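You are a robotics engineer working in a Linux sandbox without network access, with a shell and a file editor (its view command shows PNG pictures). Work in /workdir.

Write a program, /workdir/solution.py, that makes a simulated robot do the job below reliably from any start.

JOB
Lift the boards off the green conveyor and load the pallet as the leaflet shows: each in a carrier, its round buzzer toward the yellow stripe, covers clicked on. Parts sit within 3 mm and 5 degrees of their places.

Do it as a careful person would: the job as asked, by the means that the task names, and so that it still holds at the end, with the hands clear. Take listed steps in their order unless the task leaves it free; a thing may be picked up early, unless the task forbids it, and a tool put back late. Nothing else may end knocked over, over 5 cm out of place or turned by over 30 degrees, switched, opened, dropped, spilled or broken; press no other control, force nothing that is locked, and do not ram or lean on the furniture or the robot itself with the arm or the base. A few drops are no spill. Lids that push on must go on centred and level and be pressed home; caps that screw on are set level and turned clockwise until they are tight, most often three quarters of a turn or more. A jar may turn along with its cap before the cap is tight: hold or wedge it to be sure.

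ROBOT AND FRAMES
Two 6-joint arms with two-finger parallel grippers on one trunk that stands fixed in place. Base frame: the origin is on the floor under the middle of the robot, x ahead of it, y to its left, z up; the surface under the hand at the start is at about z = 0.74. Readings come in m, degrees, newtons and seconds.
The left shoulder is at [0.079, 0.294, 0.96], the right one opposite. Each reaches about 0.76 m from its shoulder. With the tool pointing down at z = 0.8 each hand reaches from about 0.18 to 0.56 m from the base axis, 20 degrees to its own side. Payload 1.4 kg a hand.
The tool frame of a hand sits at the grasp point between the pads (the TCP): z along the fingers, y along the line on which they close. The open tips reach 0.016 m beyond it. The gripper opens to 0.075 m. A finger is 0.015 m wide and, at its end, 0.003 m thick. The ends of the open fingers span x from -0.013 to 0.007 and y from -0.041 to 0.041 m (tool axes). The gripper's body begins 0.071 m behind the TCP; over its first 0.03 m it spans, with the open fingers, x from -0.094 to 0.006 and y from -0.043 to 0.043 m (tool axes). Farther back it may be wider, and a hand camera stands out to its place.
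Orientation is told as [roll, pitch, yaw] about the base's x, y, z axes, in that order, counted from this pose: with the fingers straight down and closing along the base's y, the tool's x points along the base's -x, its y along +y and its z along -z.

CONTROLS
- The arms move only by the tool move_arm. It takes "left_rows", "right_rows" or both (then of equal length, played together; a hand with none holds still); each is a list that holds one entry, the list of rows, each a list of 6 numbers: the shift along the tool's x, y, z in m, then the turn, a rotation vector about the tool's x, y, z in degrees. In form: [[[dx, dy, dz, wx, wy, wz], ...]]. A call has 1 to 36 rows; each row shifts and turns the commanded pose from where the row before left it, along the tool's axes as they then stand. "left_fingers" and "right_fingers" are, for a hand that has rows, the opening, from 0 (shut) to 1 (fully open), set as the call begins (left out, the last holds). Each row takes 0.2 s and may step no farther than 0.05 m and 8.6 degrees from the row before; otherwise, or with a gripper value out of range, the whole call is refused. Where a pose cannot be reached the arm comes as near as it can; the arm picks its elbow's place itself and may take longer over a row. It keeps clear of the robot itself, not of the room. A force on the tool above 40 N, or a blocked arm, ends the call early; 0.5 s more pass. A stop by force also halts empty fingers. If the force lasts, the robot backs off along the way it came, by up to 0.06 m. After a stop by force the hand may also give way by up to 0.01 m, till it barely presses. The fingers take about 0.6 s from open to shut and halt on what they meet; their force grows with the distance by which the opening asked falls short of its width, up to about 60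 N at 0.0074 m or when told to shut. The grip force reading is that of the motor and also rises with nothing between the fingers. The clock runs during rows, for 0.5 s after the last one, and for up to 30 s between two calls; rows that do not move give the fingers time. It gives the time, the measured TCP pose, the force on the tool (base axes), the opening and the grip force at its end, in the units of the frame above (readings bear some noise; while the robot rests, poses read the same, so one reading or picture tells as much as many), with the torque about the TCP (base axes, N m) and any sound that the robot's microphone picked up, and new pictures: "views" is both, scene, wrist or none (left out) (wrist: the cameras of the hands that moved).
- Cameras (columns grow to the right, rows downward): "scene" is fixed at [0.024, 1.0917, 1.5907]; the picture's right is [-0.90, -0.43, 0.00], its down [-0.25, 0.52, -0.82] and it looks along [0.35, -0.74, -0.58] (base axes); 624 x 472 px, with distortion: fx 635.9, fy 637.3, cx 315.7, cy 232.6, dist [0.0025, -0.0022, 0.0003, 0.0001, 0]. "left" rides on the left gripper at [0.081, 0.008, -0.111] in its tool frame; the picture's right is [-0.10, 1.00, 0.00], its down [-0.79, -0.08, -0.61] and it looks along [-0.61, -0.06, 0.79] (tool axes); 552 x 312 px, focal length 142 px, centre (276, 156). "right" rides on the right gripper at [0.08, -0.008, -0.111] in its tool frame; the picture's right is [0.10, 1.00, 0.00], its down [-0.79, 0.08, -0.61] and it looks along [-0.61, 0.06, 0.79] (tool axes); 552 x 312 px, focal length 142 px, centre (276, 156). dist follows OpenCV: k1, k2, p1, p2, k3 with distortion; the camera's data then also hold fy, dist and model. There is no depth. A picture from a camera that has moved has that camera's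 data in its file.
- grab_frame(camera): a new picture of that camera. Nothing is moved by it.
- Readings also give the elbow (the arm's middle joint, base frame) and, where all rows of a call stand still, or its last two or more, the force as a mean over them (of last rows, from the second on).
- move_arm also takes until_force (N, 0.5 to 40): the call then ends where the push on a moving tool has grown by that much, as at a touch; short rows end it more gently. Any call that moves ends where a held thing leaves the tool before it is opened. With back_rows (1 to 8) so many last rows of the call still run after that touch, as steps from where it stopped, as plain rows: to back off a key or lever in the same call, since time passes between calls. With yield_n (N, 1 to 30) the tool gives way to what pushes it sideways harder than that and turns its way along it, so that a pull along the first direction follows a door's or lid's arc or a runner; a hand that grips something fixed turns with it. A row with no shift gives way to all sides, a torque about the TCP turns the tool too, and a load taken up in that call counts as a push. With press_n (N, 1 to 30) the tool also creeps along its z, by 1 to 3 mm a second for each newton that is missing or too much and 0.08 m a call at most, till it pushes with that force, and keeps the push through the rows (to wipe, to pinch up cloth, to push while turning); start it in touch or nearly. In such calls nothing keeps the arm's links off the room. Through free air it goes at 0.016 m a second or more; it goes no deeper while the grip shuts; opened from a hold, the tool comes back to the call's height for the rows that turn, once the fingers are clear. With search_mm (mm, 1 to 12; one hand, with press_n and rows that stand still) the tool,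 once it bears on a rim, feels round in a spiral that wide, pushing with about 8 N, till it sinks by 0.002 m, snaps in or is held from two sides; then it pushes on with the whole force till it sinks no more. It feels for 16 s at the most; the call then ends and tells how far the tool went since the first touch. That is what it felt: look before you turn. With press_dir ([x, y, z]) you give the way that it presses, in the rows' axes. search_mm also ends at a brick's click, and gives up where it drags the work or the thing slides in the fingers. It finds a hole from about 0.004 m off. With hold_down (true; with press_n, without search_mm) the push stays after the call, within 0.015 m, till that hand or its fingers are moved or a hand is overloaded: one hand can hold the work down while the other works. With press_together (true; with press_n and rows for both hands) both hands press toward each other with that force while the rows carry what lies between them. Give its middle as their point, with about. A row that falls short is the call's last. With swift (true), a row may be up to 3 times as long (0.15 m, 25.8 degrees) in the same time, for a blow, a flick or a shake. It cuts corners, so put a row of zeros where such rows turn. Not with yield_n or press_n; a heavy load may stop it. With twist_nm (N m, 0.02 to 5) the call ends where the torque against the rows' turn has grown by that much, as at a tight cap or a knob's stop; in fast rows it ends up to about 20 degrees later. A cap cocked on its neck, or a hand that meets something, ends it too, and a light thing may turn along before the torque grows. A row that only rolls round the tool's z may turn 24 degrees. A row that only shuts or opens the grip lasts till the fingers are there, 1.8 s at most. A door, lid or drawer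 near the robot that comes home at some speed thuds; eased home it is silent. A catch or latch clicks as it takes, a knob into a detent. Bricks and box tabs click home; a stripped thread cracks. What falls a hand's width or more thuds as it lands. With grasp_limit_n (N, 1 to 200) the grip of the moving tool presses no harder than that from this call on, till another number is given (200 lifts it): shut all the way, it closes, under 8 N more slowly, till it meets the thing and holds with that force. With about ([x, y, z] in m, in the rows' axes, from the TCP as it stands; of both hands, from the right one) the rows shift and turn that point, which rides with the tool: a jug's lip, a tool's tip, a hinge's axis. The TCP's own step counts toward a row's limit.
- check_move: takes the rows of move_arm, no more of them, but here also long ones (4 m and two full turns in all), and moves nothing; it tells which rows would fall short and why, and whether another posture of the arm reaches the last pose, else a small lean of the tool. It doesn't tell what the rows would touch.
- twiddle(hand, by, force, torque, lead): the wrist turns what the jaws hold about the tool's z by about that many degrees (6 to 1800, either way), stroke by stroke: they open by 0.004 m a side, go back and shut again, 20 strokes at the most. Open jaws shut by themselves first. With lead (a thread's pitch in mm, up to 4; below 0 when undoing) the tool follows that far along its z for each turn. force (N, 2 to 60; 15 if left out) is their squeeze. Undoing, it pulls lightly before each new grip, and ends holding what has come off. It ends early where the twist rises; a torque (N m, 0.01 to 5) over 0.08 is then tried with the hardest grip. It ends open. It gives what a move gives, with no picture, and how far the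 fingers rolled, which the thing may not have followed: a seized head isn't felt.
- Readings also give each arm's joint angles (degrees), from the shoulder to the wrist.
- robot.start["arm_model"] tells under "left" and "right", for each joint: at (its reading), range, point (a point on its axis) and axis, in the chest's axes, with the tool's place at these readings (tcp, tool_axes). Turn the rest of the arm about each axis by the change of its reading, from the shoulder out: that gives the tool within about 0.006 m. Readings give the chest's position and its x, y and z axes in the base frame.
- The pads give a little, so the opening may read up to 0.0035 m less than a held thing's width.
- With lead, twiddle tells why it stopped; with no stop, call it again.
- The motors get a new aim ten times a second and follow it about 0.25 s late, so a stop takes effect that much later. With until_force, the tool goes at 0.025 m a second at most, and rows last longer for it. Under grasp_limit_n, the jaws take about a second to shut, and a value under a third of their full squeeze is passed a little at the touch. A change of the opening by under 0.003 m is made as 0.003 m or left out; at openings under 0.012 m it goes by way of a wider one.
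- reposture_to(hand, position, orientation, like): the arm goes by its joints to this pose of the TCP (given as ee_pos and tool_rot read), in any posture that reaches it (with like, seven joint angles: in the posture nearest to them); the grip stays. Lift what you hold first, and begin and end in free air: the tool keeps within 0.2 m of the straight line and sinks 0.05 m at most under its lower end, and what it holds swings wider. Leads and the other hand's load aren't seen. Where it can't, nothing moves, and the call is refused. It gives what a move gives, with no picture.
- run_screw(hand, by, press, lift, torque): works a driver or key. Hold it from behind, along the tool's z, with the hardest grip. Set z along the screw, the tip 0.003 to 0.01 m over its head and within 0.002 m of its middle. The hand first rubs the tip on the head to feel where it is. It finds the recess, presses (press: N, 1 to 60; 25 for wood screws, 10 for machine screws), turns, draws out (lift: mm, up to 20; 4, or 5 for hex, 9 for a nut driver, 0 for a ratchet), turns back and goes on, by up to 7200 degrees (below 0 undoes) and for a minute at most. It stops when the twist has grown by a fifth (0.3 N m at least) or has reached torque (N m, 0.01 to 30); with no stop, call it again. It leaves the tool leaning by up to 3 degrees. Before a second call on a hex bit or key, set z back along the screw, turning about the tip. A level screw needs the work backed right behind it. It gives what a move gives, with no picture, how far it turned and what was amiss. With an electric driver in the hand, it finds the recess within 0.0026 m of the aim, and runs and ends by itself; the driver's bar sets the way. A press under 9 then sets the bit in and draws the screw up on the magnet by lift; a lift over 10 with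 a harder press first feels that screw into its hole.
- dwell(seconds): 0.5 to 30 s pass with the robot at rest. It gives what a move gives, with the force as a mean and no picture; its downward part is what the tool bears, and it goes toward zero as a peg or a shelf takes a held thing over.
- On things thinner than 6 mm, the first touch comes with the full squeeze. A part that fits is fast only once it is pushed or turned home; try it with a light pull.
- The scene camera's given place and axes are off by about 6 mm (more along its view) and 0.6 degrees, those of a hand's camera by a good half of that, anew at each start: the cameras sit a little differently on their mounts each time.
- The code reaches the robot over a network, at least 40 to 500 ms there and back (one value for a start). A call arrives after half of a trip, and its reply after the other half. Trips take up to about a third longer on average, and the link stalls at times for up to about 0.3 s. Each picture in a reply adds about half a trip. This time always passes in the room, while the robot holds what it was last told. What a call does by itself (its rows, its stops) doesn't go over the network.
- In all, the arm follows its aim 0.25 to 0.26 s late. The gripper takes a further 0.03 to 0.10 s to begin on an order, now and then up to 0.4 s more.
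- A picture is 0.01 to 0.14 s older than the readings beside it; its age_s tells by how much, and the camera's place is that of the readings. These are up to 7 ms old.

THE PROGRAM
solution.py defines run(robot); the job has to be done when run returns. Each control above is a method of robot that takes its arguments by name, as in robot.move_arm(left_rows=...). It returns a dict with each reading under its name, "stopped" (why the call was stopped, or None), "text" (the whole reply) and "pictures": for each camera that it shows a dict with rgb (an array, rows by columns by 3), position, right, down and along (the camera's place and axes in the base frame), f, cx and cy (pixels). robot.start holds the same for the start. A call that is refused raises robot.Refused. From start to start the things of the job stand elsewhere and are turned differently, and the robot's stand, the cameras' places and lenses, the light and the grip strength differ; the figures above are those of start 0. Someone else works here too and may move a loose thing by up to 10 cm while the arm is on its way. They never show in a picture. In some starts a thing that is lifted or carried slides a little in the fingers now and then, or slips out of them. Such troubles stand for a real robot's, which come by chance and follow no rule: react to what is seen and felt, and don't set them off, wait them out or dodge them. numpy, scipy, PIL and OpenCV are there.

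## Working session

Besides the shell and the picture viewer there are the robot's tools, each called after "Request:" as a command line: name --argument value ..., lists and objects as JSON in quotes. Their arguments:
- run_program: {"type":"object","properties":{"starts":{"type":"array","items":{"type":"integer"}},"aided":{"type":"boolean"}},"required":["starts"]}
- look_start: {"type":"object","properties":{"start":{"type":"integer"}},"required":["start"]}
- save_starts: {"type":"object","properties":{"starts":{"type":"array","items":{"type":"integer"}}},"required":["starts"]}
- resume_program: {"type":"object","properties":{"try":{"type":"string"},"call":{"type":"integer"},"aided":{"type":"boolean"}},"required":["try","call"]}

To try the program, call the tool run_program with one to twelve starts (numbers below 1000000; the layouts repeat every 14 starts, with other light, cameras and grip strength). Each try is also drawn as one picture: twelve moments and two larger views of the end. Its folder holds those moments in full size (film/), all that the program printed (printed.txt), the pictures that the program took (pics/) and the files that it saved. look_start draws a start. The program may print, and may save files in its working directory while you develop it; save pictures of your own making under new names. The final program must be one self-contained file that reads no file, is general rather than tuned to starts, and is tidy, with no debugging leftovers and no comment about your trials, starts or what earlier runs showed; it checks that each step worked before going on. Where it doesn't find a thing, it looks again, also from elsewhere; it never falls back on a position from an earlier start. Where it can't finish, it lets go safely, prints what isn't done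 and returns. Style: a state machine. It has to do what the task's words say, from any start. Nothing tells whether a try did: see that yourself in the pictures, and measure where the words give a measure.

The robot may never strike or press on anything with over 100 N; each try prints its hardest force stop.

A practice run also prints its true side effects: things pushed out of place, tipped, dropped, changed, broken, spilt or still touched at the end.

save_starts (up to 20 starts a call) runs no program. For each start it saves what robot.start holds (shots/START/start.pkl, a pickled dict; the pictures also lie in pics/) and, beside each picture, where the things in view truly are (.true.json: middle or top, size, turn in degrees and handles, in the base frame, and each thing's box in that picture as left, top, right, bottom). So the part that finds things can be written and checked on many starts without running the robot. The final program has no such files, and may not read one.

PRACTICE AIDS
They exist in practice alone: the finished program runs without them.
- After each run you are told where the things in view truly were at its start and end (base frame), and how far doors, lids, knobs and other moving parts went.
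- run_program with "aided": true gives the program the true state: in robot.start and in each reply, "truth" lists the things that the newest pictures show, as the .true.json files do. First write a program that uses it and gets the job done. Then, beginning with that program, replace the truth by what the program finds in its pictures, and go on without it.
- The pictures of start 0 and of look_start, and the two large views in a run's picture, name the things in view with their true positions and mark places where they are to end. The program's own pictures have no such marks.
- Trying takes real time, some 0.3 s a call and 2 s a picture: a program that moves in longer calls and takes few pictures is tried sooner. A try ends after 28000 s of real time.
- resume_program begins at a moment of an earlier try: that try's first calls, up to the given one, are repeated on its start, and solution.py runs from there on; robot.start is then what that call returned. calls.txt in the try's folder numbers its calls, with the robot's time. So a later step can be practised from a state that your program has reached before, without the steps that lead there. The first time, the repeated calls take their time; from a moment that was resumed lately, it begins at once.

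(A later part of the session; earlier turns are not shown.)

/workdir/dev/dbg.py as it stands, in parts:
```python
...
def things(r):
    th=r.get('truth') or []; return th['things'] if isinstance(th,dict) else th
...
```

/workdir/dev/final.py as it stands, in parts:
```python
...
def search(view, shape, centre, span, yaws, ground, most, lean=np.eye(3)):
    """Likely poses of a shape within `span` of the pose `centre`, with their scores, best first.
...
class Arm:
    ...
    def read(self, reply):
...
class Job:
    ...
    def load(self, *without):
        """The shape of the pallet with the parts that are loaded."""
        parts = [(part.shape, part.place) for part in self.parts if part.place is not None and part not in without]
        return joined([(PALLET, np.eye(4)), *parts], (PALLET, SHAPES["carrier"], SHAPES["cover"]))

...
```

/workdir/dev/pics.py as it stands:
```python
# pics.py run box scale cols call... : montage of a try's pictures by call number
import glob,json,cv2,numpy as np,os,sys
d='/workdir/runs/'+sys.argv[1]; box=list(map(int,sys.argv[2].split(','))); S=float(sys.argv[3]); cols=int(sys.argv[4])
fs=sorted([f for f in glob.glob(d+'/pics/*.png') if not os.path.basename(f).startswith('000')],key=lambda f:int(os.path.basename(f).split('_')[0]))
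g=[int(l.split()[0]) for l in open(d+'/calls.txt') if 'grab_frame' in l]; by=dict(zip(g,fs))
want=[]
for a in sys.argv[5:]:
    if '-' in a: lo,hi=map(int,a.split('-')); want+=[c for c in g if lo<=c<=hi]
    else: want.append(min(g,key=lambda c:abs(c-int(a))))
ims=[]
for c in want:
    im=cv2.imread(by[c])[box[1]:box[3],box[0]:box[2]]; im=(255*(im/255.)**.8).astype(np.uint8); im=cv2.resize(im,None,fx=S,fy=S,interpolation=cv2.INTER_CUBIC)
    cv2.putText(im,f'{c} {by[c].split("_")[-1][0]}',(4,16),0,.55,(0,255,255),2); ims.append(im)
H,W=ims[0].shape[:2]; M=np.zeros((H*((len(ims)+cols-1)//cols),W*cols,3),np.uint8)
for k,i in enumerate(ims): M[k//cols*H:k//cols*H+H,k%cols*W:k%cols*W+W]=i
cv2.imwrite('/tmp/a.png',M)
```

Request:
run_program --starts '[301,302,303,304,305,306,307,308,309,310,311,312]'

```text
start 301: the program ran to its end; ended at 499 s after 280 calls; force stops 0; side effects: none; picture: runs/041_start301/film.png
truly, at the start (base frame, m): board pallet middle [0.423, 0.015, 0.751], turned -103.0 degrees; aluminium board carrier middle [0.421, -0.238, 0.753], turned -75.0 degrees; aluminium board carrier middle [0.567, -0.356, 0.753], turned -97.0 degrees; aluminium board carrier middle [0.411, -0.457, 0.753], turned -105.0 degrees; green controller board middle [0.52, 0.37, 0.805], turned -84.0 degrees; blue controller board middle [0.516, 0.473, 0.805], turned -102.0 degrees; green controller board middle [0.529, 0.277, 0.805], turned -93.0 degrees; transit cover middle [0.619, 0.103, 0.758], turned -66.0 degrees; transit cover middle [0.613, -0.006, 0.758], turned -92.0 degrees; transit cover middle [0.61, -0.159, 0.758], turned -57.0 degrees
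truly, at the end (base frame, m): board pallet middle [0.423, 0.015, 0.751], turned -103.0 degrees; aluminium board carrier middle [0.45, 0.116, 0.766], turned -103.0 degrees; aluminium board carrier middle [0.404, -0.088, 0.766], turned -103.0 degrees; aluminium board carrier middle [0.427, 0.015, 0.766], turned -103.0 degrees; green controller board middle [0.403, -0.089, 0.781], turned -103.0 degrees; blue controller board middle [0.427, 0.014, 0.781], turned -103.0 degrees; green controller board middle [0.45, 0.115, 0.781], turned -103.0 degrees; transit cover middle [0.45, 0.116, 0.79], turned -103.0 degrees; transit cover middle [0.427, 0.015, 0.79], turned -103.0 degrees; transit cover middle [0.404, -0.088, 0.79], turned -103.0 degrees

start 302: the program ran to its end; ended at 478 s after 300 calls; force stops 0; side effects: none; picture: runs/041_start302/film.png
truly, at the start (base frame, m): board pallet middle [0.43, 0.021, 0.751], turned -105.0 degrees; aluminium board carrier middle [0.485, -0.241, 0.753], turned -90.0 degrees; aluminium board carrier middle [0.52, -0.344, 0.753], turned -104.0 degrees; aluminium board carrier middle [0.482, -0.489, 0.753], turned -119.0 degrees; green controller board middle [0.521, 0.366, 0.805], turned -80.0 degrees; blue controller board middle [0.514, 0.476, 0.805], turned -89.0 degrees; green controller board middle [0.52, 0.275, 0.805], turned -93.0 degrees; transit cover middle [0.61, 0.095, 0.758], turned -90.0 degrees; transit cover middle [0.61, -0.007, 0.758], turned -89.0 degrees; transit cover middle [0.608, -0.114, 0.758], turned -87.0 degrees
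truly, at the end (base frame, m): board pallet middle [0.43, 0.021, 0.751], turned -105.0 degrees; aluminium board carrier middle [0.461, 0.119, 0.766], turned -105.0 degrees; aluminium board carrier middle [0.434, 0.019, 0.766], turned -105.0 degrees; aluminium board carrier middle [0.406, -0.08, 0.766], turned -105.0 degrees; green controller board middle [0.407, -0.081, 0.781], turned -105.0 degrees; blue controller board middle [0.435, 0.019, 0.781], turned -105.0 degrees; green controller board middle [0.462, 0.118, 0.781], turned -105.0 degrees; transit cover middle [0.461, 0.119, 0.79], turned -105.0 degrees; transit cover middle [0.434, 0.019, 0.79], turned -105.0 degrees; transit cover middle [0.406, -0.08, 0.79], turned -105.0 degrees
The blue board for the middle slot doesn't sit right; taking it again.

start 303: the program ran to its end; ended at 469 s after 265 calls; force stops 0; side effects: none; picture: runs/041_start303/film.png
truly, at the start (base frame, m): board pallet middle [0.429, 0.019, 0.751], turned -78.0 degrees; aluminium board carrier middle [0.591, -0.249, 0.753], turned -94.0 degrees; aluminium board carrier middle [0.457, -0.223, 0.753], turned -100.0 degrees; aluminium board carrier middle [0.408, -0.391, 0.753], turned -64.0 degrees; green controller board middle [0.528, 0.363, 0.805], turned -86.0 degrees; blue controller board middle [0.515, 0.449, 0.805], turned -88.0 degrees; green controller board middle [0.508, 0.277, 0.805], turned -95.0 degrees; transit cover middle [0.61, 0.142, 0.758], turned -108.0 degrees; transit cover middle [0.638, -0.005, 0.758], turned -96.0 degrees; transit cover middle [0.6, -0.1, 0.758], turned -89.0 degrees
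truly, at the end (base frame, m): board pallet middle [0.429, 0.019, 0.751], turned -78.0 degrees; aluminium board carrier middle [0.454, -0.082, 0.766], turned -78.0 degrees; aluminium board carrier middle [0.433, 0.019, 0.766], turned -78.0 degrees; aluminium board carrier middle [0.411, 0.121, 0.766], turned -79.0 degrees; green controller board middle [0.455, -0.081, 0.781], turned -78.0 degrees; blue controller board middle [0.432, 0.017, 0.781], turned -78.0 degrees; green controller board middle [0.411, 0.12, 0.781], turned -79.0 degrees; transit cover middle [0.411, 0.121, 0.79], turned -79.0 degrees; transit cover middle [0.433, 0.019, 0.79], turned -79.0 degrees; transit cover middle [0.454, -0.082, 0.79], turned -78.0 degrees

start 304: the program ran to its end; ended at 509 s after 317 calls; force stops 0; side effects: none; picture: runs/041_start304/film.png
truly, at the start (base frame, m): board pallet middle [0.422, 0.036, 0.751], turned -80.0 degrees; aluminium board carrier middle [0.524, -0.238, 0.753], turned -122.0 degrees; aluminium board carrier middle [0.381, -0.244, 0.753], turned -72.0 degrees; aluminium board carrier middle [0.525, -0.352, 0.753], turned -78.0 degrees; green controller board middle [0.52, 0.37, 0.805], turned -84.0 degrees; blue controller board middle [0.525, 0.484, 0.805], turned -93.0 degrees; green controller board middle [0.52, 0.275, 0.805], turned -93.0 degrees; transit cover middle [0.589, 0.097, 0.758], turned -96.0 degrees; transit cover middle [0.608, -0.006, 0.758], turned -89.0 degrees; transit cover middle [0.609, -0.1, 0.758], turned -95.0 degrees
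truly, at the end (base frame, m): board pallet middle [0.422, 0.036, 0.751], turned -80.0 degrees; aluminium board carrier middle [0.406, 0.138, 0.766], turned -80.0 degrees; aluminium board carrier middle [0.426, 0.037, 0.766], turned -79.0 degrees; aluminium board carrier middle [0.443, -0.066, 0.766], turned -80.0 degrees; green controller board middle [0.443, -0.067, 0.781], turned -80.0 degrees; blue controller board middle [0.425, 0.036, 0.781], turned -79.0 degrees; green controller board middle [0.406, 0.137, 0.781], turned -80.0 degrees; transit cover middle [0.406, 0.138, 0.79], turned -80.0 degrees; transit cover middle [0.426, 0.037, 0.79], turned -79.0 degrees; transit cover middle [0.443, -0.066, 0.79], turned -80.0 degrees
The green board for the right slot doesn't sit right; taking it again.
The green board for the left slot doesn't sit right; taking it again.
The green board for the left slot doesn't sit right; taking it again.

start 305: the program ran to its end; ended at 512 s after 297 calls; force stops 0; side effects: none; picture: runs/041_start305/film.png
truly, at the start (base frame, m): board pallet middle [0.429, 0.033, 0.751], turned -95.0 degrees; aluminium board carrier middle [0.408, -0.236, 0.753], turned -126.0 degrees; aluminium board carrier middle [0.581, -0.288, 0.753], turned -59.0 degrees; aluminium board carrier middle [0.426, -0.491, 0.753], turned -77.0 degrees; green controller board middle [0.529, 0.367, 0.805], turned -89.0 degrees; blue controller board middle [0.52, 0.496, 0.805], turned -103.0 degrees; green controller board middle [0.52, 0.275, 0.805], turned -93.0 degrees; transit cover middle [0.604, 0.131, 0.758], turned -90.0 degrees; transit cover middle [0.613, -0.018, 0.758], turned -84.0 degrees; transit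 cover middle [0.591, -0.119, 0.758], turned -96.0 degrees
truly, at the end (base frame, m): board pallet middle [0.429, 0.033, 0.751], turned -95.0 degrees; aluminium board carrier middle [0.442, 0.136, 0.766], turned -95.0 degrees; aluminium board carrier middle [0.432, 0.034, 0.766], turned -95.0 degrees; aluminium board carrier middle [0.424, -0.072, 0.766], turned -95.0 degrees; green controller board middle [0.423, -0.072, 0.781], turned -95.0 degrees; blue controller board middle [0.431, 0.033, 0.781], turned -95.0 degrees; green controller board middle [0.441, 0.135, 0.781], turned -95.0 degrees; transit cover middle [0.442, 0.136, 0.79], turned -95.0 degrees; transit cover middle [0.432, 0.034, 0.79], turned -95.0 degrees; transit cover middle [0.424, -0.072, 0.79], turned -95.0 degrees
The blue board for the middle slot doesn't sit right; taking it again.

start 306: the program ran to its end; ended at 610 s after 331 calls; force stops 0; side effects: none; picture: runs/041_start306/film.png
truly, at the start (base frame, m): board pallet middle [0.431, -0.02, 0.751], turned -99.0 degrees; aluminium board carrier middle [0.603, -0.227, 0.753], turned -89.0 degrees; aluminium board carrier middle [0.421, -0.3, 0.753], turned -69.0 degrees; aluminium board carrier middle [0.593, -0.372, 0.753], turned -100.0 degrees; green controller board middle [0.53, 0.369, 0.805], turned -82.0 degrees; blue controller board middle [0.52, 0.465, 0.805], turned -97.0 degrees; green controller board middle [0.508, 0.28, 0.805], turned -91.0 degrees; transit cover middle [0.598, 0.113, 0.758], turned -96.0 degrees; transit cover middle [0.61, -0.017, 0.758], turned -89.0 degrees; transit cover middle [0.597, -0.12, 0.758], turned -89.0 degrees
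truly, at the end (base frame, m): board pallet middle [0.431, -0.02, 0.751], turned -99.0 degrees; aluminium board carrier middle [0.451, 0.082, 0.766], turned -99.0 degrees; aluminium board carrier middle [0.436, -0.02, 0.766], turned -99.0 degrees; aluminium board carrier middle [0.42, -0.123, 0.766], turned -99.0 degrees; green controller board middle [0.419, -0.123, 0.781], turned -99.0 degrees; blue controller board middle [0.437, -0.02, 0.781], turned -99.0 degrees; green controller board middle [0.45, 0.081, 0.781], turned -99.0 degrees; transit cover middle [0.451, 0.082, 0.79], turned -99.0 degrees; transit cover middle [0.436, -0.02, 0.79], turned -99.0 degrees; transit cover middle [0.42, -0.123, 0.79], turned -99.0 degrees
The green board for the left slot doesn't sit right; taking it again.

start 307: the program ran to its end; ended at 463 s after 302 calls; force stops 0; side effects: none; picture: runs/041_start307/film.png
truly, at the start (base frame, m): board pallet middle [0.411, 0.021, 0.751], turned -106.0 degrees; aluminium board carrier middle [0.58, -0.237, 0.753], turned -109.0 degrees; aluminium board carrier middle [0.4, -0.284, 0.753], turned -122.0 degrees; aluminium board carrier middle [0.467, -0.445, 0.753], turned -55.0 degrees; green controller board middle [0.512, 0.369, 0.805], turned -81.0 degrees; blue controller board middle [0.529, 0.496, 0.805], turned -97.0 degrees; green controller board middle [0.52, 0.275, 0.805], turned -93.0 degrees; transit cover middle [0.608, 0.154, 0.758], turned -93.0 degrees; transit cover middle [0.595, 0.038, 0.758], turned -83.0 degrees; transit cover middle [0.603, -0.076, 0.758], turned -97.0 degrees
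truly, at the end (base frame, m): board pallet middle [0.411, 0.021, 0.751], turned -106.0 degrees; aluminium board carrier middle [0.414, 0.019, 0.766], turned -106.0 degrees; aluminium board carrier middle [0.443, 0.119, 0.766], turned -106.0 degrees; aluminium board carrier middle [0.385, -0.08, 0.766], turned -106.0 degrees; green controller board middle [0.385, -0.081, 0.781], turned -106.0 degrees; blue controller board middle [0.414, 0.018, 0.781], turned -106.0 degrees; green controller board middle [0.444, 0.118, 0.781], turned -106.0 degrees; transit cover middle [0.443, 0.119, 0.79], turned -106.0 degrees; transit cover middle [0.414, 0.019, 0.79], turned -106.0 degrees; transit cover middle [0.385, -0.08, 0.79], turned -105.0 degrees
The green board for the left slot doesn't sit right; taking it again.

start 308: the program ran to its end; ended at 456 s after 256 calls; force stops 0; side effects: none; picture: runs/041_start308/film.png
truly, at the start (base frame, m): board pallet middle [0.449, -0.02, 0.751], turned -91.0 degrees; aluminium board carrier middle [0.562, -0.252, 0.753], turned -84.0 degrees; aluminium board carrier middle [0.431, -0.288, 0.753], turned -82.0 degrees; aluminium board carrier middle [0.392, -0.46, 0.753], turned -100.0 degrees; green controller board middle [0.512, 0.374, 0.805], turned -87.0 degrees; blue controller board middle [0.519, 0.475, 0.805], turned -100.0 degrees; green controller board middle [0.513, 0.293, 0.805], turned -88.0 degrees; transit cover middle [0.594, 0.119, 0.758], turned -98.0 degrees; transit cover middle [0.599, 0.001, 0.758], turned -98.0 degrees; transit cover middle [0.595, -0.144, 0.758], turned -90.0 degrees
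truly, at the end (base frame, m): board pallet middle [0.449, -0.02, 0.751], turned -91.0 degrees; aluminium board carrier middle [0.455, 0.084, 0.766], turned -91.0 degrees; aluminium board carrier middle [0.453, -0.021, 0.766], turned -91.0 degrees; aluminium board carrier middle [0.449, -0.124, 0.766], turned -91.0 degrees; green controller board middle [0.449, -0.123, 0.781], turned -92.0 degrees; blue controller board middle [0.452, -0.022, 0.781], turned -91.0 degrees; green controller board middle [0.455, 0.084, 0.781], turned -91.0 degrees; transit cover middle [0.455, 0.084, 0.79], turned -91.0 degrees; transit cover middle [0.453, -0.021, 0.79], turned -92.0 degrees; transit cover middle [0.449, -0.124, 0.79], turned -91.0 degrees

start 309: the program ran to its end; ended at 533 s after 334 calls; force stops 0; side effects: none; picture: runs/041_start309/film.png
truly, at the start (base frame, m): board pallet middle [0.407, -0.01, 0.751], turned -105.0 degrees; aluminium board carrier middle [0.51, -0.251, 0.753], turned -93.0 degrees; aluminium board carrier middle [0.566, -0.355, 0.753], turned -82.0 degrees; aluminium board carrier middle [0.413, -0.387, 0.753], turned -63.0 degrees; green controller board middle [0.508, 0.367, 0.805], turned -83.0 degrees; blue controller board middle [0.519, 0.47, 0.805], turned -90.0 degrees; green controller board middle [0.513, 0.26, 0.805], turned -93.0 degrees; transit cover middle [0.6, 0.128, 0.758], turned -83.0 degrees; transit cover middle [0.604, 0.02, 0.758], turned -94.0 degrees; transit cover middle [0.602, -0.13, 0.758], turned -111.0 degrees
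truly, at the end (base frame, m): board pallet middle [0.407, -0.01, 0.751], turned -105.0 degrees; aluminium board carrier middle [0.439, 0.089, 0.766], turned -105.0 degrees; aluminium board carrier middle [0.385, -0.111, 0.766], turned -105.0 degrees; aluminium board carrier middle [0.412, -0.01, 0.766], turned -105.0 degrees; green controller board middle [0.386, -0.112, 0.781], turned -105.0 degrees; blue controller board middle [0.412, -0.011, 0.781], turned -105.0 degrees; green controller board middle [0.439, 0.089, 0.781], turned -105.0 degrees; transit cover middle [0.439, 0.089, 0.79], turned -105.0 degrees; transit cover middle [0.412, -0.01, 0.79], turned -105.0 degrees; transit cover middle [0.385, -0.111, 0.79], turned -105.0 degrees
The green board for the right slot doesn't sit right; taking it again.

start 310: the program ran to its end; ended at 563 s after 362 calls; force stops 0; side effects: none; picture: runs/041_start310/film.png
truly, at the start (base frame, m): board pallet middle [0.417, 0.015, 0.751], turned -102.0 degrees; aluminium board carrier middle [0.531, -0.24, 0.753], turned -105.0 degrees; aluminium board carrier middle [0.485, -0.348, 0.753], turned -81.0 degrees; aluminium board carrier middle [0.628, -0.458, 0.753], turned -59.0 degrees; green controller board middle [0.521, 0.363, 0.805], turned -79.0 degrees; blue controller board middle [0.521, 0.496, 0.805], turned -96.0 degrees; green controller board middle [0.52, 0.275, 0.805], turned -93.0 degrees; transit cover middle [0.61, 0.107, 0.758], turned -112.0 degrees; transit cover middle [0.643, -0.017, 0.758], turned -86.0 degrees; transit cover middle [0.646, -0.122, 0.758], turned -101.0 degrees
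truly, at the end (base frame, m): board pallet middle [0.417, 0.015, 0.751], turned -102.0 degrees; aluminium board carrier middle [0.444, 0.116, 0.766], turned -102.0 degrees; aluminium board carrier middle [0.422, 0.014, 0.766], turned -103.0 degrees; aluminium board carrier middle [0.4, -0.088, 0.766], turned -102.0 degrees; green controller board middle [0.4, -0.089, 0.781], turned -102.0 degrees; blue controller board middle [0.423, 0.014, 0.781], turned -102.0 degrees; green controller board middle [0.445, 0.116, 0.781], turned -102.0 degrees; transit cover middle [0.444, 0.116, 0.79], turned -103.0 degrees; transit cover middle [0.422, 0.014, 0.79], turned -103.0 degrees; transit cover middle [0.4, -0.088, 0.79], turned -102.0 degrees
The blue board for the middle slot doesn't sit right; taking it again.
The green board for the left slot doesn't sit right; taking it again.
Setting the cover for the right slot down, to take it anew.

start 311: the program ran to its end; ended at 433 s after 261 calls; force stops 0; side effects: none; picture: runs/041_start311/film.png
truly, at the start (base frame, m): board pallet middle [0.408, 0.0, 0.751], turned -85.0 degrees; aluminium board carrier middle [0.461, -0.255, 0.753], turned -88.0 degrees; aluminium board carrier middle [0.529, -0.347, 0.753], turned -82.0 degrees; aluminium board carrier middle [0.387, -0.392, 0.753], turned -57.0 degrees; green controller board middle [0.523, 0.368, 0.805], turned -85.0 degrees; blue controller board middle [0.522, 0.512, 0.805], turned -97.0 degrees; green controller board middle [0.534, 0.274, 0.805], turned -93.0 degrees; transit cover middle [0.596, 0.157, 0.758], turned -96.0 degrees; transit cover middle [0.612, 0.016, 0.758], turned -66.0 degrees; transit cover middle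 [0.584, -0.118, 0.758], turned -105.0 degrees
truly, at the end (base frame, m): board pallet middle [0.408, 0.0, 0.751], turned -85.0 degrees; aluminium board carrier middle [0.412, 0.001, 0.766], turned -85.0 degrees; aluminium board carrier middle [0.421, -0.104, 0.766], turned -85.0 degrees; aluminium board carrier middle [0.403, 0.103, 0.766], turned -85.0 degrees; green controller board middle [0.422, -0.104, 0.781], turned -85.0 degrees; blue controller board middle [0.412, 0.0, 0.781], turned -85.0 degrees; green controller board middle [0.402, 0.102, 0.781], turned -85.0 degrees; transit cover middle [0.403, 0.103, 0.79], turned -85.0 degrees; transit cover middle [0.412, 0.001, 0.79], turned -85.0 degrees; transit cover middle [0.421, -0.104, 0.79], turned -84.0 degrees
The green board for the left slot doesn't sit right; taking it again.

start 312: the program ran to its end; ended at 538 s after 286 calls; force stops 0; side effects: none; picture: runs/041_start312/film.png
truly, at the start (base frame, m): board pallet middle [0.413, -0.017, 0.751], turned -93.0 degrees; aluminium board carrier middle [0.535, -0.24, 0.753], turned -94.0 degrees; aluminium board carrier middle [0.541, -0.344, 0.753], turned -91.0 degrees; aluminium board carrier middle [0.433, -0.464, 0.753], turned -94.0 degrees; green controller board middle [0.521, 0.369, 0.805], turned -80.0 degrees; blue controller board middle [0.517, 0.493, 0.805], turned -105.0 degrees; green controller board middle [0.511, 0.28, 0.805], turned -91.0 degrees; transit cover middle [0.59, 0.092, 0.758], turned -80.0 degrees; transit cover middle [0.6, -0.013, 0.758], turned -92.0 degrees; transit cover middle [0.568, -0.113, 0.758], turned -83.0 degrees
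truly, at the end (base frame, m): board pallet middle [0.413, -0.017, 0.751], turned -93.0 degrees; aluminium board carrier middle [0.418, -0.017, 0.766], turned -93.0 degrees; aluminium board carrier middle [0.423, 0.086, 0.766], turned -93.0 degrees; aluminium board carrier middle [0.411, -0.121, 0.766], turned -93.0 degrees; green controller board middle [0.412, -0.12, 0.781], turned -94.0 degrees; blue controller board middle [0.417, -0.017, 0.781], turned -93.0 degrees; green controller board middle [0.423, 0.086, 0.781], turned -93.0 degrees; transit cover middle [0.423, 0.086, 0.79], turned -93.0 degrees; transit cover middle [0.418, -0.017, 0.79], turned -93.0 degrees; transit cover middle [0.411, -0.121, 0.79], turned -93.0 degrees
The green board for the right slot doesn't sit right; taking it again.
```

```bash
cd /workdir/dev; cat > t82.py <<'EOF'
import pickle,glob,numpy as np,collections,sys
from dbg import *
E=[]
for d in sorted(glob.glob('/workdir/runs/03[0179]*')+glob.glob('/workdir/runs/040*')):
    try: log=pickle.load(open(d+'/log.pkl','rb'))
    except Exception: continue
    for n,k,r in log[::-1]:
        t=things(r)
        if len(t)>=10: break
    E.append((d.split('/')[-1],t))
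pickle.dump(E,open('/tmp/ends.pkl','wb')); print(len(E)); print(E[0][1][:2])
EOF
python3 t82.py
```

```text
48
[{'name': 'board pallet', 'centre': [0.417, 0.015, 0.751], 'size': [0.32, 0.136, 0.022], 'yaw': -102.0, 'tilt': 0, 'foot_top_z': [0.74, 0.762]}, {'name': 'aluminium board carrier', 'centre': [0.444, 0.116, 0.766], 'size': [0.068, 0.1, 0.026], 'yaw': -103.0, 'tilt': 0, 'foot_top_z': [0.753, 0.779]}]
```

```bash
cd /workdir/dev; cat > t83.py <<'EOF'
import pickle,numpy as np,collections
E=pickle.load(open('/tmp/ends.pkl','rb'))
by=collections.defaultdict(list)
for name,t in E:
    if name=='039_start52': continue
    by[int(name.split('start')[1])%14].append((name,t))
rows=[]
for lay,runs in sorted(by.items()):
    ys=[]
    for name,t in runs:
        c=sorted([x['centre'][:2] for x in t if 'carrier' in x['name']],key=lambda p:p[1]); d=np.subtract(c[2],c[0]); ys.append(np.degrees(np.arctan2(-d[0],d[1])))
    told=runs[0][1][0]['yaw']+90; yaw=np.clip(np.mean(ys),told-.5,told+.5); a=np.radians(yaw); R=np.array([[np.cos(a),-np.sin(a)],[np.sin(a),np.cos(a)]])
    for name,t in runs:
        p=np.array([x for x in t if 'pallet' in x['name']][0]['centre'][:2])
        for x in t:
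            if 'pallet' in x['name']: continue
            u=(np.array(x['centre'][:2])-p)@R*1000; s=round(u[1]/104.55); u-=(4.25,s*104.55)
            rows.append((name,x['name'].split()[-1],s,*u))
for kind in ('carrier','board','cover'):
    for s in (1,0,-1):
        U=np.array([r[3:] for r in rows if r[1]==kind and r[2]==s]); n=np.hypot(*U.T)
        print(kind,s,len(U),U.mean(0).round(2),U.std(0).round(2),'max',np.sort(n)[-4:].round(1))
for r in rows:
    if np.hypot(*r[3:])>2.7: print(r[:3],np.round(r[3:],1))
EOF
python3 t83.py
```

```text
carrier 1 47 [-0.1  -0.66] [0.75 0.6 ] max [1.8 1.8 2.1 2.1]
carrier 0 47 [0.   0.19] [0.78 0.57] max [1.5 1.5 1.6 1.6]
carrier -1 47 [-0.15  0.54] [0.87 0.67] max [2.  2.1 2.1 2.1]
board 1 47 [ 0.04 -1.12] [1.18 0.96] max [2.7 2.8 3.  3.2]
board 0 47 [-0.07 -0.39] [1.11 0.74] max [2.3 2.3 2.3 2.6]
board -1 47 [-0.05 -0.06] [1.12 0.96] max [2.3 2.4 2.7 2.8]
cover 1 47 [-0.1  -0.66] [0.75 0.6 ] max [1.8 1.8 2.1 2.1]
cover 0 47 [0.   0.19] [0.78 0.57] max [1.5 1.5 1.6 1.6]
cover -1 47 [-0.15  0.54] [0.87 0.67] max [2.  2.1 2.1 2.1]
('039_start56', 'board', -1) [ 2.4 -1.3]
('039_start57', 'board', 1) [-1.6 -2.4]
('040_start71', 'board', 1) [ 1.6 -2.6]
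('037_start38', 'board', 1) [-2.6  0.8]
('031_start39', 'board', 1) [-2.5 -2. ]
```

```bash
cd /workdir/dev; cat >> t83.py <<'EOF'
import re
print()
D={}
for r in rows: D[r[0],r[1],r[2]]=np.array(r[3:])+(0,r[2]*.55)
G=collections.defaultdict(list)
for (name,kind,s),u in D.items():
    if kind!='board': continue
    txt=open(f'/workdir/runs/{name}/dev.txt').read(); w={1:'left',0:'middle',-1:'right'}[s]
    dragged=bool(re.search(r'DRAG \w+ board for the '+w,txt))
    G[dragged].append(np.r_[u,u-D[name,'carrier',s]])
for k,v in G.items():
    v=np.array(v); print('dragged' if k else 'direct',len(v),'mean',v.mean(0).round(2),'std',v.std(0).round(2),'worst',np.sort(np.hypot(v[:,0],v[:,1]))[-8:].round(1))
    for c in (2,3): print('   ',np.histogram(v[:,c],np.arange(-2.25,2.3,.5))[0])
EOF
python3 t83.py | tail -7
```

```text
direct 103 mean [-0.2  -0.59 -0.04 -0.55] std [1.02 0.9  0.75 0.63] worst [2.4 2.4 2.5 2.6 2.6 2.7 2.9 2.9]
    [ 0  0 29  5 40  5 24  0  0]
    [ 0  0 61  6 26  3  7  0  0]
dragged 38 mean [ 0.45 -0.34  0.34 -0.54] std [1.3  0.85 0.84 0.49] worst [2.  2.1 2.1 2.2 2.3 2.3 2.4 3.1]
    [ 0  0  8  1  9  0 20  0  0]
    [ 0  0 21  1 13  3  0  0  0]
```

Request:
run_program --starts '[1313,1314,1315,1316,1317,1318,1319,1320,1321,1322,1323,1324]'

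```text
start 1313: the program ran to its end; ended at 535 s after 315 calls; force stops 0; side effects: none; picture: runs/042_start1313/film.png
truly, at the start (base frame, m): board pallet middle [0.429, 0.033, 0.751], turned -95.0 degrees; aluminium board carrier middle [0.408, -0.236, 0.753], turned -126.0 degrees; aluminium board carrier middle [0.581, -0.288, 0.753], turned -59.0 degrees; aluminium board carrier middle [0.426, -0.491, 0.753], turned -77.0 degrees; green controller board middle [0.529, 0.367, 0.805], turned -89.0 degrees; blue controller board middle [0.52, 0.496, 0.805], turned -103.0 degrees; green controller board middle [0.52, 0.275, 0.805], turned -93.0 degrees; transit cover middle [0.604, 0.131, 0.758], turned -90.0 degrees; transit cover middle [0.613, -0.018, 0.758], turned -84.0 degrees; transit cover middle [0.591, -0.119, 0.758], turned -96.0 degrees
truly, at the end (base frame, m): board pallet middle [0.429, 0.033, 0.751], turned -95.0 degrees; aluminium board carrier middle [0.443, 0.136, 0.766], turned -95.0 degrees; aluminium board carrier middle [0.433, 0.034, 0.766], turned -95.0 degrees; aluminium board carrier middle [0.423, -0.071, 0.766], turned -95.0 degrees; green controller board middle [0.424, -0.072, 0.781], turned -95.0 degrees; blue controller board middle [0.434, 0.034, 0.781], turned -95.0 degrees; green controller board middle [0.443, 0.135, 0.781], turned -95.0 degrees; transit cover middle [0.443, 0.136, 0.79], turned -95.0 degrees; transit cover middle [0.433, 0.034, 0.79], turned -95.0 degrees; transit cover middle [0.423, -0.071, 0.79], turned -95.0 degrees
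The blue board for the middle slot doesn't sit right; taking it again.
The green board for the left slot doesn't sit right; taking it again.

start 1314: the program ran to its end; ended at 617 s after 328 calls; force stops 0; side effects: none; picture: runs/042_start1314/film.png
truly, at the start (base frame, m): board pallet middle [0.431, -0.02, 0.751], turned -99.0 degrees; aluminium board carrier middle [0.603, -0.227, 0.753], turned -89.0 degrees; aluminium board carrier middle [0.421, -0.3, 0.753], turned -69.0 degrees; aluminium board carrier middle [0.593, -0.372, 0.753], turned -100.0 degrees; green controller board middle [0.53, 0.369, 0.805], turned -82.0 degrees; blue controller board middle [0.52, 0.465, 0.805], turned -97.0 degrees; green controller board middle [0.508, 0.28, 0.805], turned -91.0 degrees; transit cover middle [0.598, 0.113, 0.758], turned -96.0 degrees; transit cover middle [0.61, -0.017, 0.758], turned -89.0 degrees; transit cover middle [0.597, -0.12, 0.758], turned -89.0 degrees
truly, at the end (base frame, m): board pallet middle [0.431, -0.02, 0.751], turned -99.0 degrees; aluminium board carrier middle [0.452, 0.083, 0.766], turned -99.0 degrees; aluminium board carrier middle [0.435, -0.019, 0.766], turned -99.0 degrees; aluminium board carrier middle [0.419, -0.123, 0.766], turned -99.0 degrees; green controller board middle [0.418, -0.124, 0.781], turned -99.0 degrees; blue controller board middle [0.434, -0.02, 0.781], turned -99.0 degrees; green controller board middle [0.453, 0.082, 0.781], turned -99.0 degrees; transit cover middle [0.452, 0.083, 0.79], turned -99.0 degrees; transit cover middle [0.435, -0.019, 0.79], turned -99.0 degrees; transit cover middle [0.419, -0.123, 0.79], turned -99.0 degrees
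The green board for the right slot doesn't sit right; taking it again.
The green board for the right slot doesn't sit right; taking it again.
The blue board for the middle slot doesn't sit right; taking it again.
The green board for the left slot doesn't sit right; taking it again.

start 1315: the program ran to its end; ended at 510 s after 299 calls; force stops 0; side effects: none; picture: runs/042_start1315/film.png
truly, at the start (base frame, m): board pallet middle [0.411, 0.021, 0.751], turned -106.0 degrees; aluminium board carrier middle [0.58, -0.237, 0.753], turned -109.0 degrees; aluminium board carrier middle [0.4, -0.284, 0.753], turned -122.0 degrees; aluminium board carrier middle [0.467, -0.445, 0.753], turned -55.0 degrees; green controller board middle [0.512, 0.369, 0.805], turned -81.0 degrees; blue controller board middle [0.529, 0.496, 0.805], turned -97.0 degrees; green controller board middle [0.52, 0.275, 0.805], turned -93.0 degrees; transit cover middle [0.608, 0.154, 0.758], turned -93.0 degrees; transit cover middle [0.595, 0.038, 0.758], turned -83.0 degrees; transit cover middle [0.603, -0.076, 0.758], turned -97.0 degrees
truly, at the end (base frame, m): board pallet middle [0.411, 0.021, 0.751], turned -106.0 degrees; aluminium board carrier middle [0.415, 0.02, 0.766], turned -106.0 degrees; aluminium board carrier middle [0.443, 0.121, 0.766], turned -106.0 degrees; aluminium board carrier middle [0.385, -0.08, 0.766], turned -106.0 degrees; green controller board middle [0.384, -0.08, 0.781], turned -105.0 degrees; blue controller board middle [0.416, 0.018, 0.781], turned -106.0 degrees; green controller board middle [0.444, 0.12, 0.781], turned -105.0 degrees; transit cover middle [0.443, 0.121, 0.79], turned -106.0 degrees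; transit cover middle [0.415, 0.02, 0.79], turned -106.0 degrees; transit cover middle [0.385, -0.08, 0.79], turned -106.0 degrees
The blue board for the middle slot doesn't sit right; taking it again.

start 1316: the program ran to its end; ended at 450 s after 265 calls; force stops 0; side effects: none; picture: runs/042_start1316/film.png
truly, at the start (base frame, m): board pallet middle [0.449, -0.02, 0.751], turned -91.0 degrees; aluminium board carrier middle [0.562, -0.252, 0.753], turned -84.0 degrees; aluminium board carrier middle [0.431, -0.288, 0.753], turned -82.0 degrees; aluminium board carrier middle [0.392, -0.46, 0.753], turned -100.0 degrees; green controller board middle [0.512, 0.374, 0.805], turned -87.0 degrees; blue controller board middle [0.519, 0.475, 0.805], turned -100.0 degrees; green controller board middle [0.513, 0.293, 0.805], turned -88.0 degrees; transit cover middle [0.594, 0.119, 0.758], turned -98.0 degrees; transit cover middle [0.599, 0.001, 0.758], turned -98.0 degrees; transit cover middle [0.595, -0.144, 0.758], turned -90.0 degrees
truly, at the end (base frame, m): board pallet middle [0.449, -0.02, 0.751], turned -91.0 degrees; aluminium board carrier middle [0.456, 0.084, 0.766], turned -91.0 degrees; aluminium board carrier middle [0.454, -0.021, 0.766], turned -92.0 degrees; aluminium board carrier middle [0.45, -0.125, 0.766], turned -91.0 degrees; green controller board middle [0.45, -0.126, 0.781], turned -91.0 degrees; blue controller board middle [0.453, -0.022, 0.781], turned -91.0 degrees; green controller board middle [0.456, 0.084, 0.781], turned -91.0 degrees; transit cover middle [0.456, 0.084, 0.79], turned -92.0 degrees; transit cover middle [0.454, -0.021, 0.79], turned -92.0 degrees; transit cover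 middle [0.45, -0.125, 0.79], turned -91.0 degrees
The carrier for the middle slot has slipped.
Looking for the carrier for the middle slot.

start 1317: the program ran to its end; ended at 433 s after 284 calls; force stops 0; side effects: none; picture: runs/042_start1317/film.png
truly, at the start (base frame, m): board pallet middle [0.407, -0.01, 0.751], turned -105.0 degrees; aluminium board carrier middle [0.51, -0.251, 0.753], turned -93.0 degrees; aluminium board carrier middle [0.566, -0.355, 0.753], turned -82.0 degrees; aluminium board carrier middle [0.413, -0.387, 0.753], turned -63.0 degrees; green controller board middle [0.508, 0.367, 0.805], turned -83.0 degrees; blue controller board middle [0.519, 0.47, 0.805], turned -90.0 degrees; green controller board middle [0.513, 0.26, 0.805], turned -93.0 degrees; transit cover middle [0.6, 0.128, 0.758], turned -83.0 degrees; transit cover middle [0.604, 0.02, 0.758], turned -94.0 degrees; transit cover middle [0.602, -0.13, 0.758], turned -111.0 degrees
truly, at the end (base frame, m): board pallet middle [0.407, -0.01, 0.751], turned -105.0 degrees; aluminium board carrier middle [0.439, 0.089, 0.766], turned -105.0 degrees; aluminium board carrier middle [0.384, -0.112, 0.766], turned -105.0 degrees; aluminium board carrier middle [0.412, -0.011, 0.766], turned -105.0 degrees; green controller board middle [0.384, -0.112, 0.781], turned -105.0 degrees; blue controller board middle [0.411, -0.012, 0.781], turned -106.0 degrees; green controller board middle [0.438, 0.088, 0.781], turned -105.0 degrees; transit cover middle [0.439, 0.089, 0.79], turned -105.0 degrees; transit cover middle [0.412, -0.011, 0.79], turned -106.0 degrees; transit cover middle [0.384, -0.112, 0.79], turned -105.0 degrees

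start 1318: the program ran to its end; ended at 517 s after 308 calls; force stops 0; side effects: none; picture: runs/042_start1318/film.png
truly, at the start (base frame, m): board pallet middle [0.417, 0.015, 0.751], turned -102.0 degrees; aluminium board carrier middle [0.531, -0.24, 0.753], turned -105.0 degrees; aluminium board carrier middle [0.485, -0.348, 0.753], turned -81.0 degrees; aluminium board carrier middle [0.628, -0.458, 0.753], turned -59.0 degrees; green controller board middle [0.521, 0.363, 0.805], turned -79.0 degrees; blue controller board middle [0.521, 0.496, 0.805], turned -96.0 degrees; green controller board middle [0.52, 0.275, 0.805], turned -93.0 degrees; transit cover middle [0.61, 0.107, 0.758], turned -112.0 degrees; transit cover middle [0.643, -0.017, 0.758], turned -86.0 degrees; transit cover middle [0.646, -0.122, 0.758], turned -101.0 degrees
truly, at the end (base frame, m): board pallet middle [0.417, 0.015, 0.751], turned -102.0 degrees; aluminium board carrier middle [0.443, 0.115, 0.766], turned -102.0 degrees; aluminium board carrier middle [0.422, 0.014, 0.766], turned -102.0 degrees; aluminium board carrier middle [0.399, -0.089, 0.766], turned -102.0 degrees; green controller board middle [0.399, -0.089, 0.781], turned -102.0 degrees; blue controller board middle [0.422, 0.013, 0.781], turned -102.0 degrees; green controller board middle [0.443, 0.115, 0.781], turned -102.0 degrees; transit cover middle [0.443, 0.115, 0.79], turned -102.0 degrees; transit cover middle [0.422, 0.014, 0.79], turned -103.0 degrees; transit cover middle [0.399, -0.089, 0.79], turned -103.0 degrees
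Setting the cover for the middle slot down, to take it anew.
Setting the cover for the right slot down, to take it anew.

start 1319: the program ran to its end; ended at 533 s after 259 calls; force stops 0; side effects: none; picture: runs/042_start1319/film.png
truly, at the start (base frame, m): board pallet middle [0.408, 0.0, 0.751], turned -85.0 degrees; aluminium board carrier middle [0.461, -0.255, 0.753], turned -88.0 degrees; aluminium board carrier middle [0.529, -0.347, 0.753], turned -82.0 degrees; aluminium board carrier middle [0.387, -0.392, 0.753], turned -57.0 degrees; green controller board middle [0.523, 0.368, 0.805], turned -85.0 degrees; blue controller board middle [0.522, 0.512, 0.805], turned -97.0 degrees; green controller board middle [0.534, 0.274, 0.805], turned -93.0 degrees; transit cover middle [0.596, 0.157, 0.758], turned -96.0 degrees; transit cover middle [0.612, 0.016, 0.758], turned -66.0 degrees; transit cover middle [0.584, -0.118, 0.758], turned -105.0 degrees
truly, at the end (base frame, m): board pallet middle [0.408, 0.0, 0.751], turned -85.0 degrees; aluminium board carrier middle [0.413, 0.001, 0.766], turned -85.0 degrees; aluminium board carrier middle [0.422, -0.102, 0.766], turned -85.0 degrees; aluminium board carrier middle [0.404, 0.103, 0.766], turned -85.0 degrees; green controller board middle [0.421, -0.102, 0.781], turned -85.0 degrees; blue controller board middle [0.414, 0.001, 0.781], turned -85.0 degrees; green controller board middle [0.405, 0.103, 0.781], turned -85.0 degrees; transit cover middle [0.404, 0.103, 0.79], turned -85.0 degrees; transit cover middle [0.413, 0.001, 0.79], turned -85.0 degrees; transit cover middle [0.422, -0.102, 0.79], turned -85.0 degrees

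start 1320: the program ran to its end; ended at 439 s after 273 calls; force stops 0; side effects: none; picture: runs/042_start1320/film.png
truly, at the start (base frame, m): board pallet middle [0.413, -0.017, 0.751], turned -93.0 degrees; aluminium board carrier middle [0.535, -0.24, 0.753], turned -94.0 degrees; aluminium board carrier middle [0.541, -0.344, 0.753], turned -91.0 degrees; aluminium board carrier middle [0.433, -0.464, 0.753], turned -94.0 degrees; green controller board middle [0.521, 0.369, 0.805], turned -80.0 degrees; blue controller board middle [0.517, 0.493, 0.805], turned -105.0 degrees; green controller board middle [0.511, 0.28, 0.805], turned -91.0 degrees; transit cover middle [0.59, 0.092, 0.758], turned -80.0 degrees; transit cover middle [0.6, -0.013, 0.758], turned -92.0 degrees; transit cover middle [0.568, -0.113, 0.758], turned -83.0 degrees
truly, at the end (base frame, m): board pallet middle [0.413, -0.017, 0.751], turned -93.0 degrees; aluminium board carrier middle [0.416, -0.018, 0.766], turned -93.0 degrees; aluminium board carrier middle [0.423, 0.086, 0.766], turned -93.0 degrees; aluminium board carrier middle [0.411, -0.121, 0.766], turned -93.0 degrees; green controller board middle [0.411, -0.121, 0.781], turned -93.0 degrees; blue controller board middle [0.417, -0.019, 0.781], turned -93.0 degrees; green controller board middle [0.423, 0.086, 0.781], turned -93.0 degrees; transit cover middle [0.423, 0.086, 0.79], turned -93.0 degrees; transit cover middle [0.416, -0.018, 0.79], turned -93.0 degrees; transit cover middle [0.411, -0.121, 0.79], turned -93.0 degrees
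The green board for the right slot doesn't sit right; taking it again.

start 1321: the program ran to its end; ended at 454 s after 263 calls; force stops 0; side effects: none; picture: runs/042_start1321/film.png
truly, at the start (base frame, m): board pallet middle [0.461, -0.018, 0.751], turned -89.0 degrees; aluminium board carrier middle [0.459, -0.244, 0.753], turned -102.0 degrees; aluminium board carrier middle [0.532, -0.345, 0.753], turned -92.0 degrees; aluminium board carrier middle [0.46, -0.465, 0.753], turned -104.0 degrees; green controller board middle [0.521, 0.364, 0.805], turned -84.0 degrees; blue controller board middle [0.516, 0.486, 0.805], turned -99.0 degrees; green controller board middle [0.512, 0.26, 0.805], turned -90.0 degrees; transit cover middle [0.61, 0.121, 0.758], turned -98.0 degrees; transit cover middle [0.61, 0.012, 0.758], turned -105.0 degrees; transit cover middle [0.609, -0.146, 0.758], turned -95.0 degrees
truly, at the end (base frame, m): board pallet middle [0.461, -0.018, 0.751], turned -89.0 degrees; aluminium board carrier middle [0.466, -0.018, 0.766], turned -89.0 degrees; aluminium board carrier middle [0.465, 0.087, 0.766], turned -90.0 degrees; aluminium board carrier middle [0.466, -0.122, 0.766], turned -89.0 degrees; green controller board middle [0.467, -0.123, 0.781], turned -89.0 degrees; blue controller board middle [0.466, -0.019, 0.781], turned -89.0 degrees; green controller board middle [0.464, 0.086, 0.781], turned -90.0 degrees; transit cover middle [0.465, 0.087, 0.79], turned -90.0 degrees; transit cover middle [0.466, -0.018, 0.79], turned -89.0 degrees; transit cover middle [0.466, -0.122, 0.79], turned -89.0 degrees

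start 1322: the program ran to its end; ended at 596 s after 329 calls; force stops 0; side effects: none; picture: runs/042_start1322/film.png
truly, at the start (base frame, m): board pallet middle [0.434, 0.032, 0.751], turned -100.0 degrees; aluminium board carrier middle [0.591, -0.227, 0.753], turned -60.0 degrees; aluminium board carrier middle [0.429, -0.233, 0.753], turned -89.0 degrees; aluminium board carrier middle [0.428, -0.343, 0.753], turned -126.0 degrees; green controller board middle [0.51, 0.369, 0.805], turned -81.0 degrees; blue controller board middle [0.512, 0.489, 0.805], turned -96.0 degrees; green controller board middle [0.522, 0.284, 0.805], turned -91.0 degrees; transit cover middle [0.601, 0.092, 0.758], turned -81.0 degrees; transit cover middle [0.608, -0.006, 0.758], turned -89.0 degrees; transit cover middle [0.611, -0.106, 0.758], turned -89.0 degrees
truly, at the end (base frame, m): board pallet middle [0.434, 0.032, 0.751], turned -100.0 degrees; aluminium board carrier middle [0.42, -0.071, 0.766], turned -100.0 degrees; aluminium board carrier middle [0.456, 0.134, 0.766], turned -99.0 degrees; aluminium board carrier middle [0.437, 0.031, 0.766], turned -100.0 degrees; green controller board middle [0.421, -0.072, 0.781], turned -100.0 degrees; blue controller board middle [0.436, 0.031, 0.781], turned -100.0 degrees; green controller board middle [0.456, 0.133, 0.781], turned -100.0 degrees; transit cover middle [0.456, 0.134, 0.79], turned -99.0 degrees; transit cover middle [0.437, 0.031, 0.79], turned -100.0 degrees; transit cover middle [0.42, -0.071, 0.79], turned -100.0 degrees
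The carrier for the middle slot has slipped.
Looking for the carrier for the middle slot.
The carrier for the middle slot has slipped.
Looking for the carrier for the middle slot.
The carrier for the middle slot has slipped.
Looking for the carrier for the middle slot.

start 1323: the program ran to its end; ended at 502 s after 297 calls; force stops 0; side effects: none; picture: runs/042_start1323/film.png
truly, at the start (base frame, m): board pallet middle [0.423, 0.015, 0.751], turned -103.0 degrees; aluminium board carrier middle [0.421, -0.238, 0.753], turned -75.0 degrees; aluminium board carrier middle [0.567, -0.356, 0.753], turned -97.0 degrees; aluminium board carrier middle [0.411, -0.457, 0.753], turned -105.0 degrees; green controller board middle [0.52, 0.37, 0.805], turned -84.0 degrees; blue controller board middle [0.516, 0.473, 0.805], turned -102.0 degrees; green controller board middle [0.529, 0.277, 0.805], turned -93.0 degrees; transit cover middle [0.619, 0.103, 0.758], turned -66.0 degrees; transit cover middle [0.613, -0.006, 0.758], turned -92.0 degrees; transit cover middle [0.61, -0.159, 0.758], turned -57.0 degrees
truly, at the end (base frame, m): board pallet middle [0.423, 0.015, 0.751], turned -103.0 degrees; aluminium board carrier middle [0.45, 0.116, 0.766], turned -103.0 degrees; aluminium board carrier middle [0.428, 0.015, 0.766], turned -103.0 degrees; aluminium board carrier middle [0.403, -0.088, 0.766], turned -102.0 degrees; green controller board middle [0.402, -0.088, 0.781], turned -102.0 degrees; blue controller board middle [0.427, 0.014, 0.781], turned -103.0 degrees; green controller board middle [0.449, 0.116, 0.781], turned -102.0 degrees; transit cover middle [0.45, 0.116, 0.79], turned -103.0 degrees; transit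 cover middle [0.428, 0.015, 0.79], turned -103.0 degrees; transit cover middle [0.403, -0.088, 0.79], turned -102.0 degrees
The green board for the left slot doesn't sit right; taking it again.

start 1324: the program ran to its end; ended at 473 s after 281 calls; force stops 0; side effects: none; picture: runs/042_start1324/film.png
truly, at the start (base frame, m): board pallet middle [0.43, 0.021, 0.751], turned -105.0 degrees; aluminium board carrier middle [0.485, -0.241, 0.753], turned -90.0 degrees; aluminium board carrier middle [0.52, -0.344, 0.753], turned -104.0 degrees; aluminium board carrier middle [0.482, -0.489, 0.753], turned -119.0 degrees; green controller board middle [0.521, 0.366, 0.805], turned -80.0 degrees; blue controller board middle [0.514, 0.476, 0.805], turned -89.0 degrees; green controller board middle [0.52, 0.275, 0.805], turned -93.0 degrees; transit cover middle [0.61, 0.095, 0.758], turned -90.0 degrees; transit cover middle [0.61, -0.007, 0.758], turned -89.0 degrees; transit cover middle [0.608, -0.114, 0.758], turned -87.0 degrees
truly, at the end (base frame, m): board pallet middle [0.43, 0.021, 0.751], turned -105.0 degrees; aluminium board carrier middle [0.46, 0.12, 0.766], turned -105.0 degrees; aluminium board carrier middle [0.433, 0.019, 0.766], turned -105.0 degrees; aluminium board carrier middle [0.406, -0.08, 0.766], turned -105.0 degrees; green controller board middle [0.406, -0.08, 0.781], turned -105.0 degrees; blue controller board middle [0.432, 0.018, 0.781], turned -105.0 degrees; green controller board middle [0.46, 0.119, 0.781], turned -105.0 degrees; transit cover middle [0.46, 0.12, 0.79], turned -105.0 degrees; transit cover middle [0.433, 0.019, 0.79], turned -105.0 degrees; transit cover middle [0.406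, -0.08, 0.79], turned -105.0 degrees
```

```bash
cd /workdir; python3 dev/pics.py 042_start1322 100,0,460,230 1.6 3 228 236 246 256 262 329; cmp solution.py dev/final.py && cmp solution.py runs/042_start1322/solution.py && cmp solution.py runs/041_start301/solution.py && echo same; grep -nE "DBG|TRUTH|truth|open\(|pickle|import os" solution.py; cat runs/04[12]_*/printed.txt | sed 's/ for the.* slot//; s/green \|blue //' | sort | uniq -c; grep -l "board.*doesn't" runs/04[12]_*/printed.txt | wc -l
```

```text
same
      4 Looking.
      3 Setting the cover down, to take it anew.
     21 The board doesn't sit right; taking it again.
      4 The carrier has slipped.
14
```

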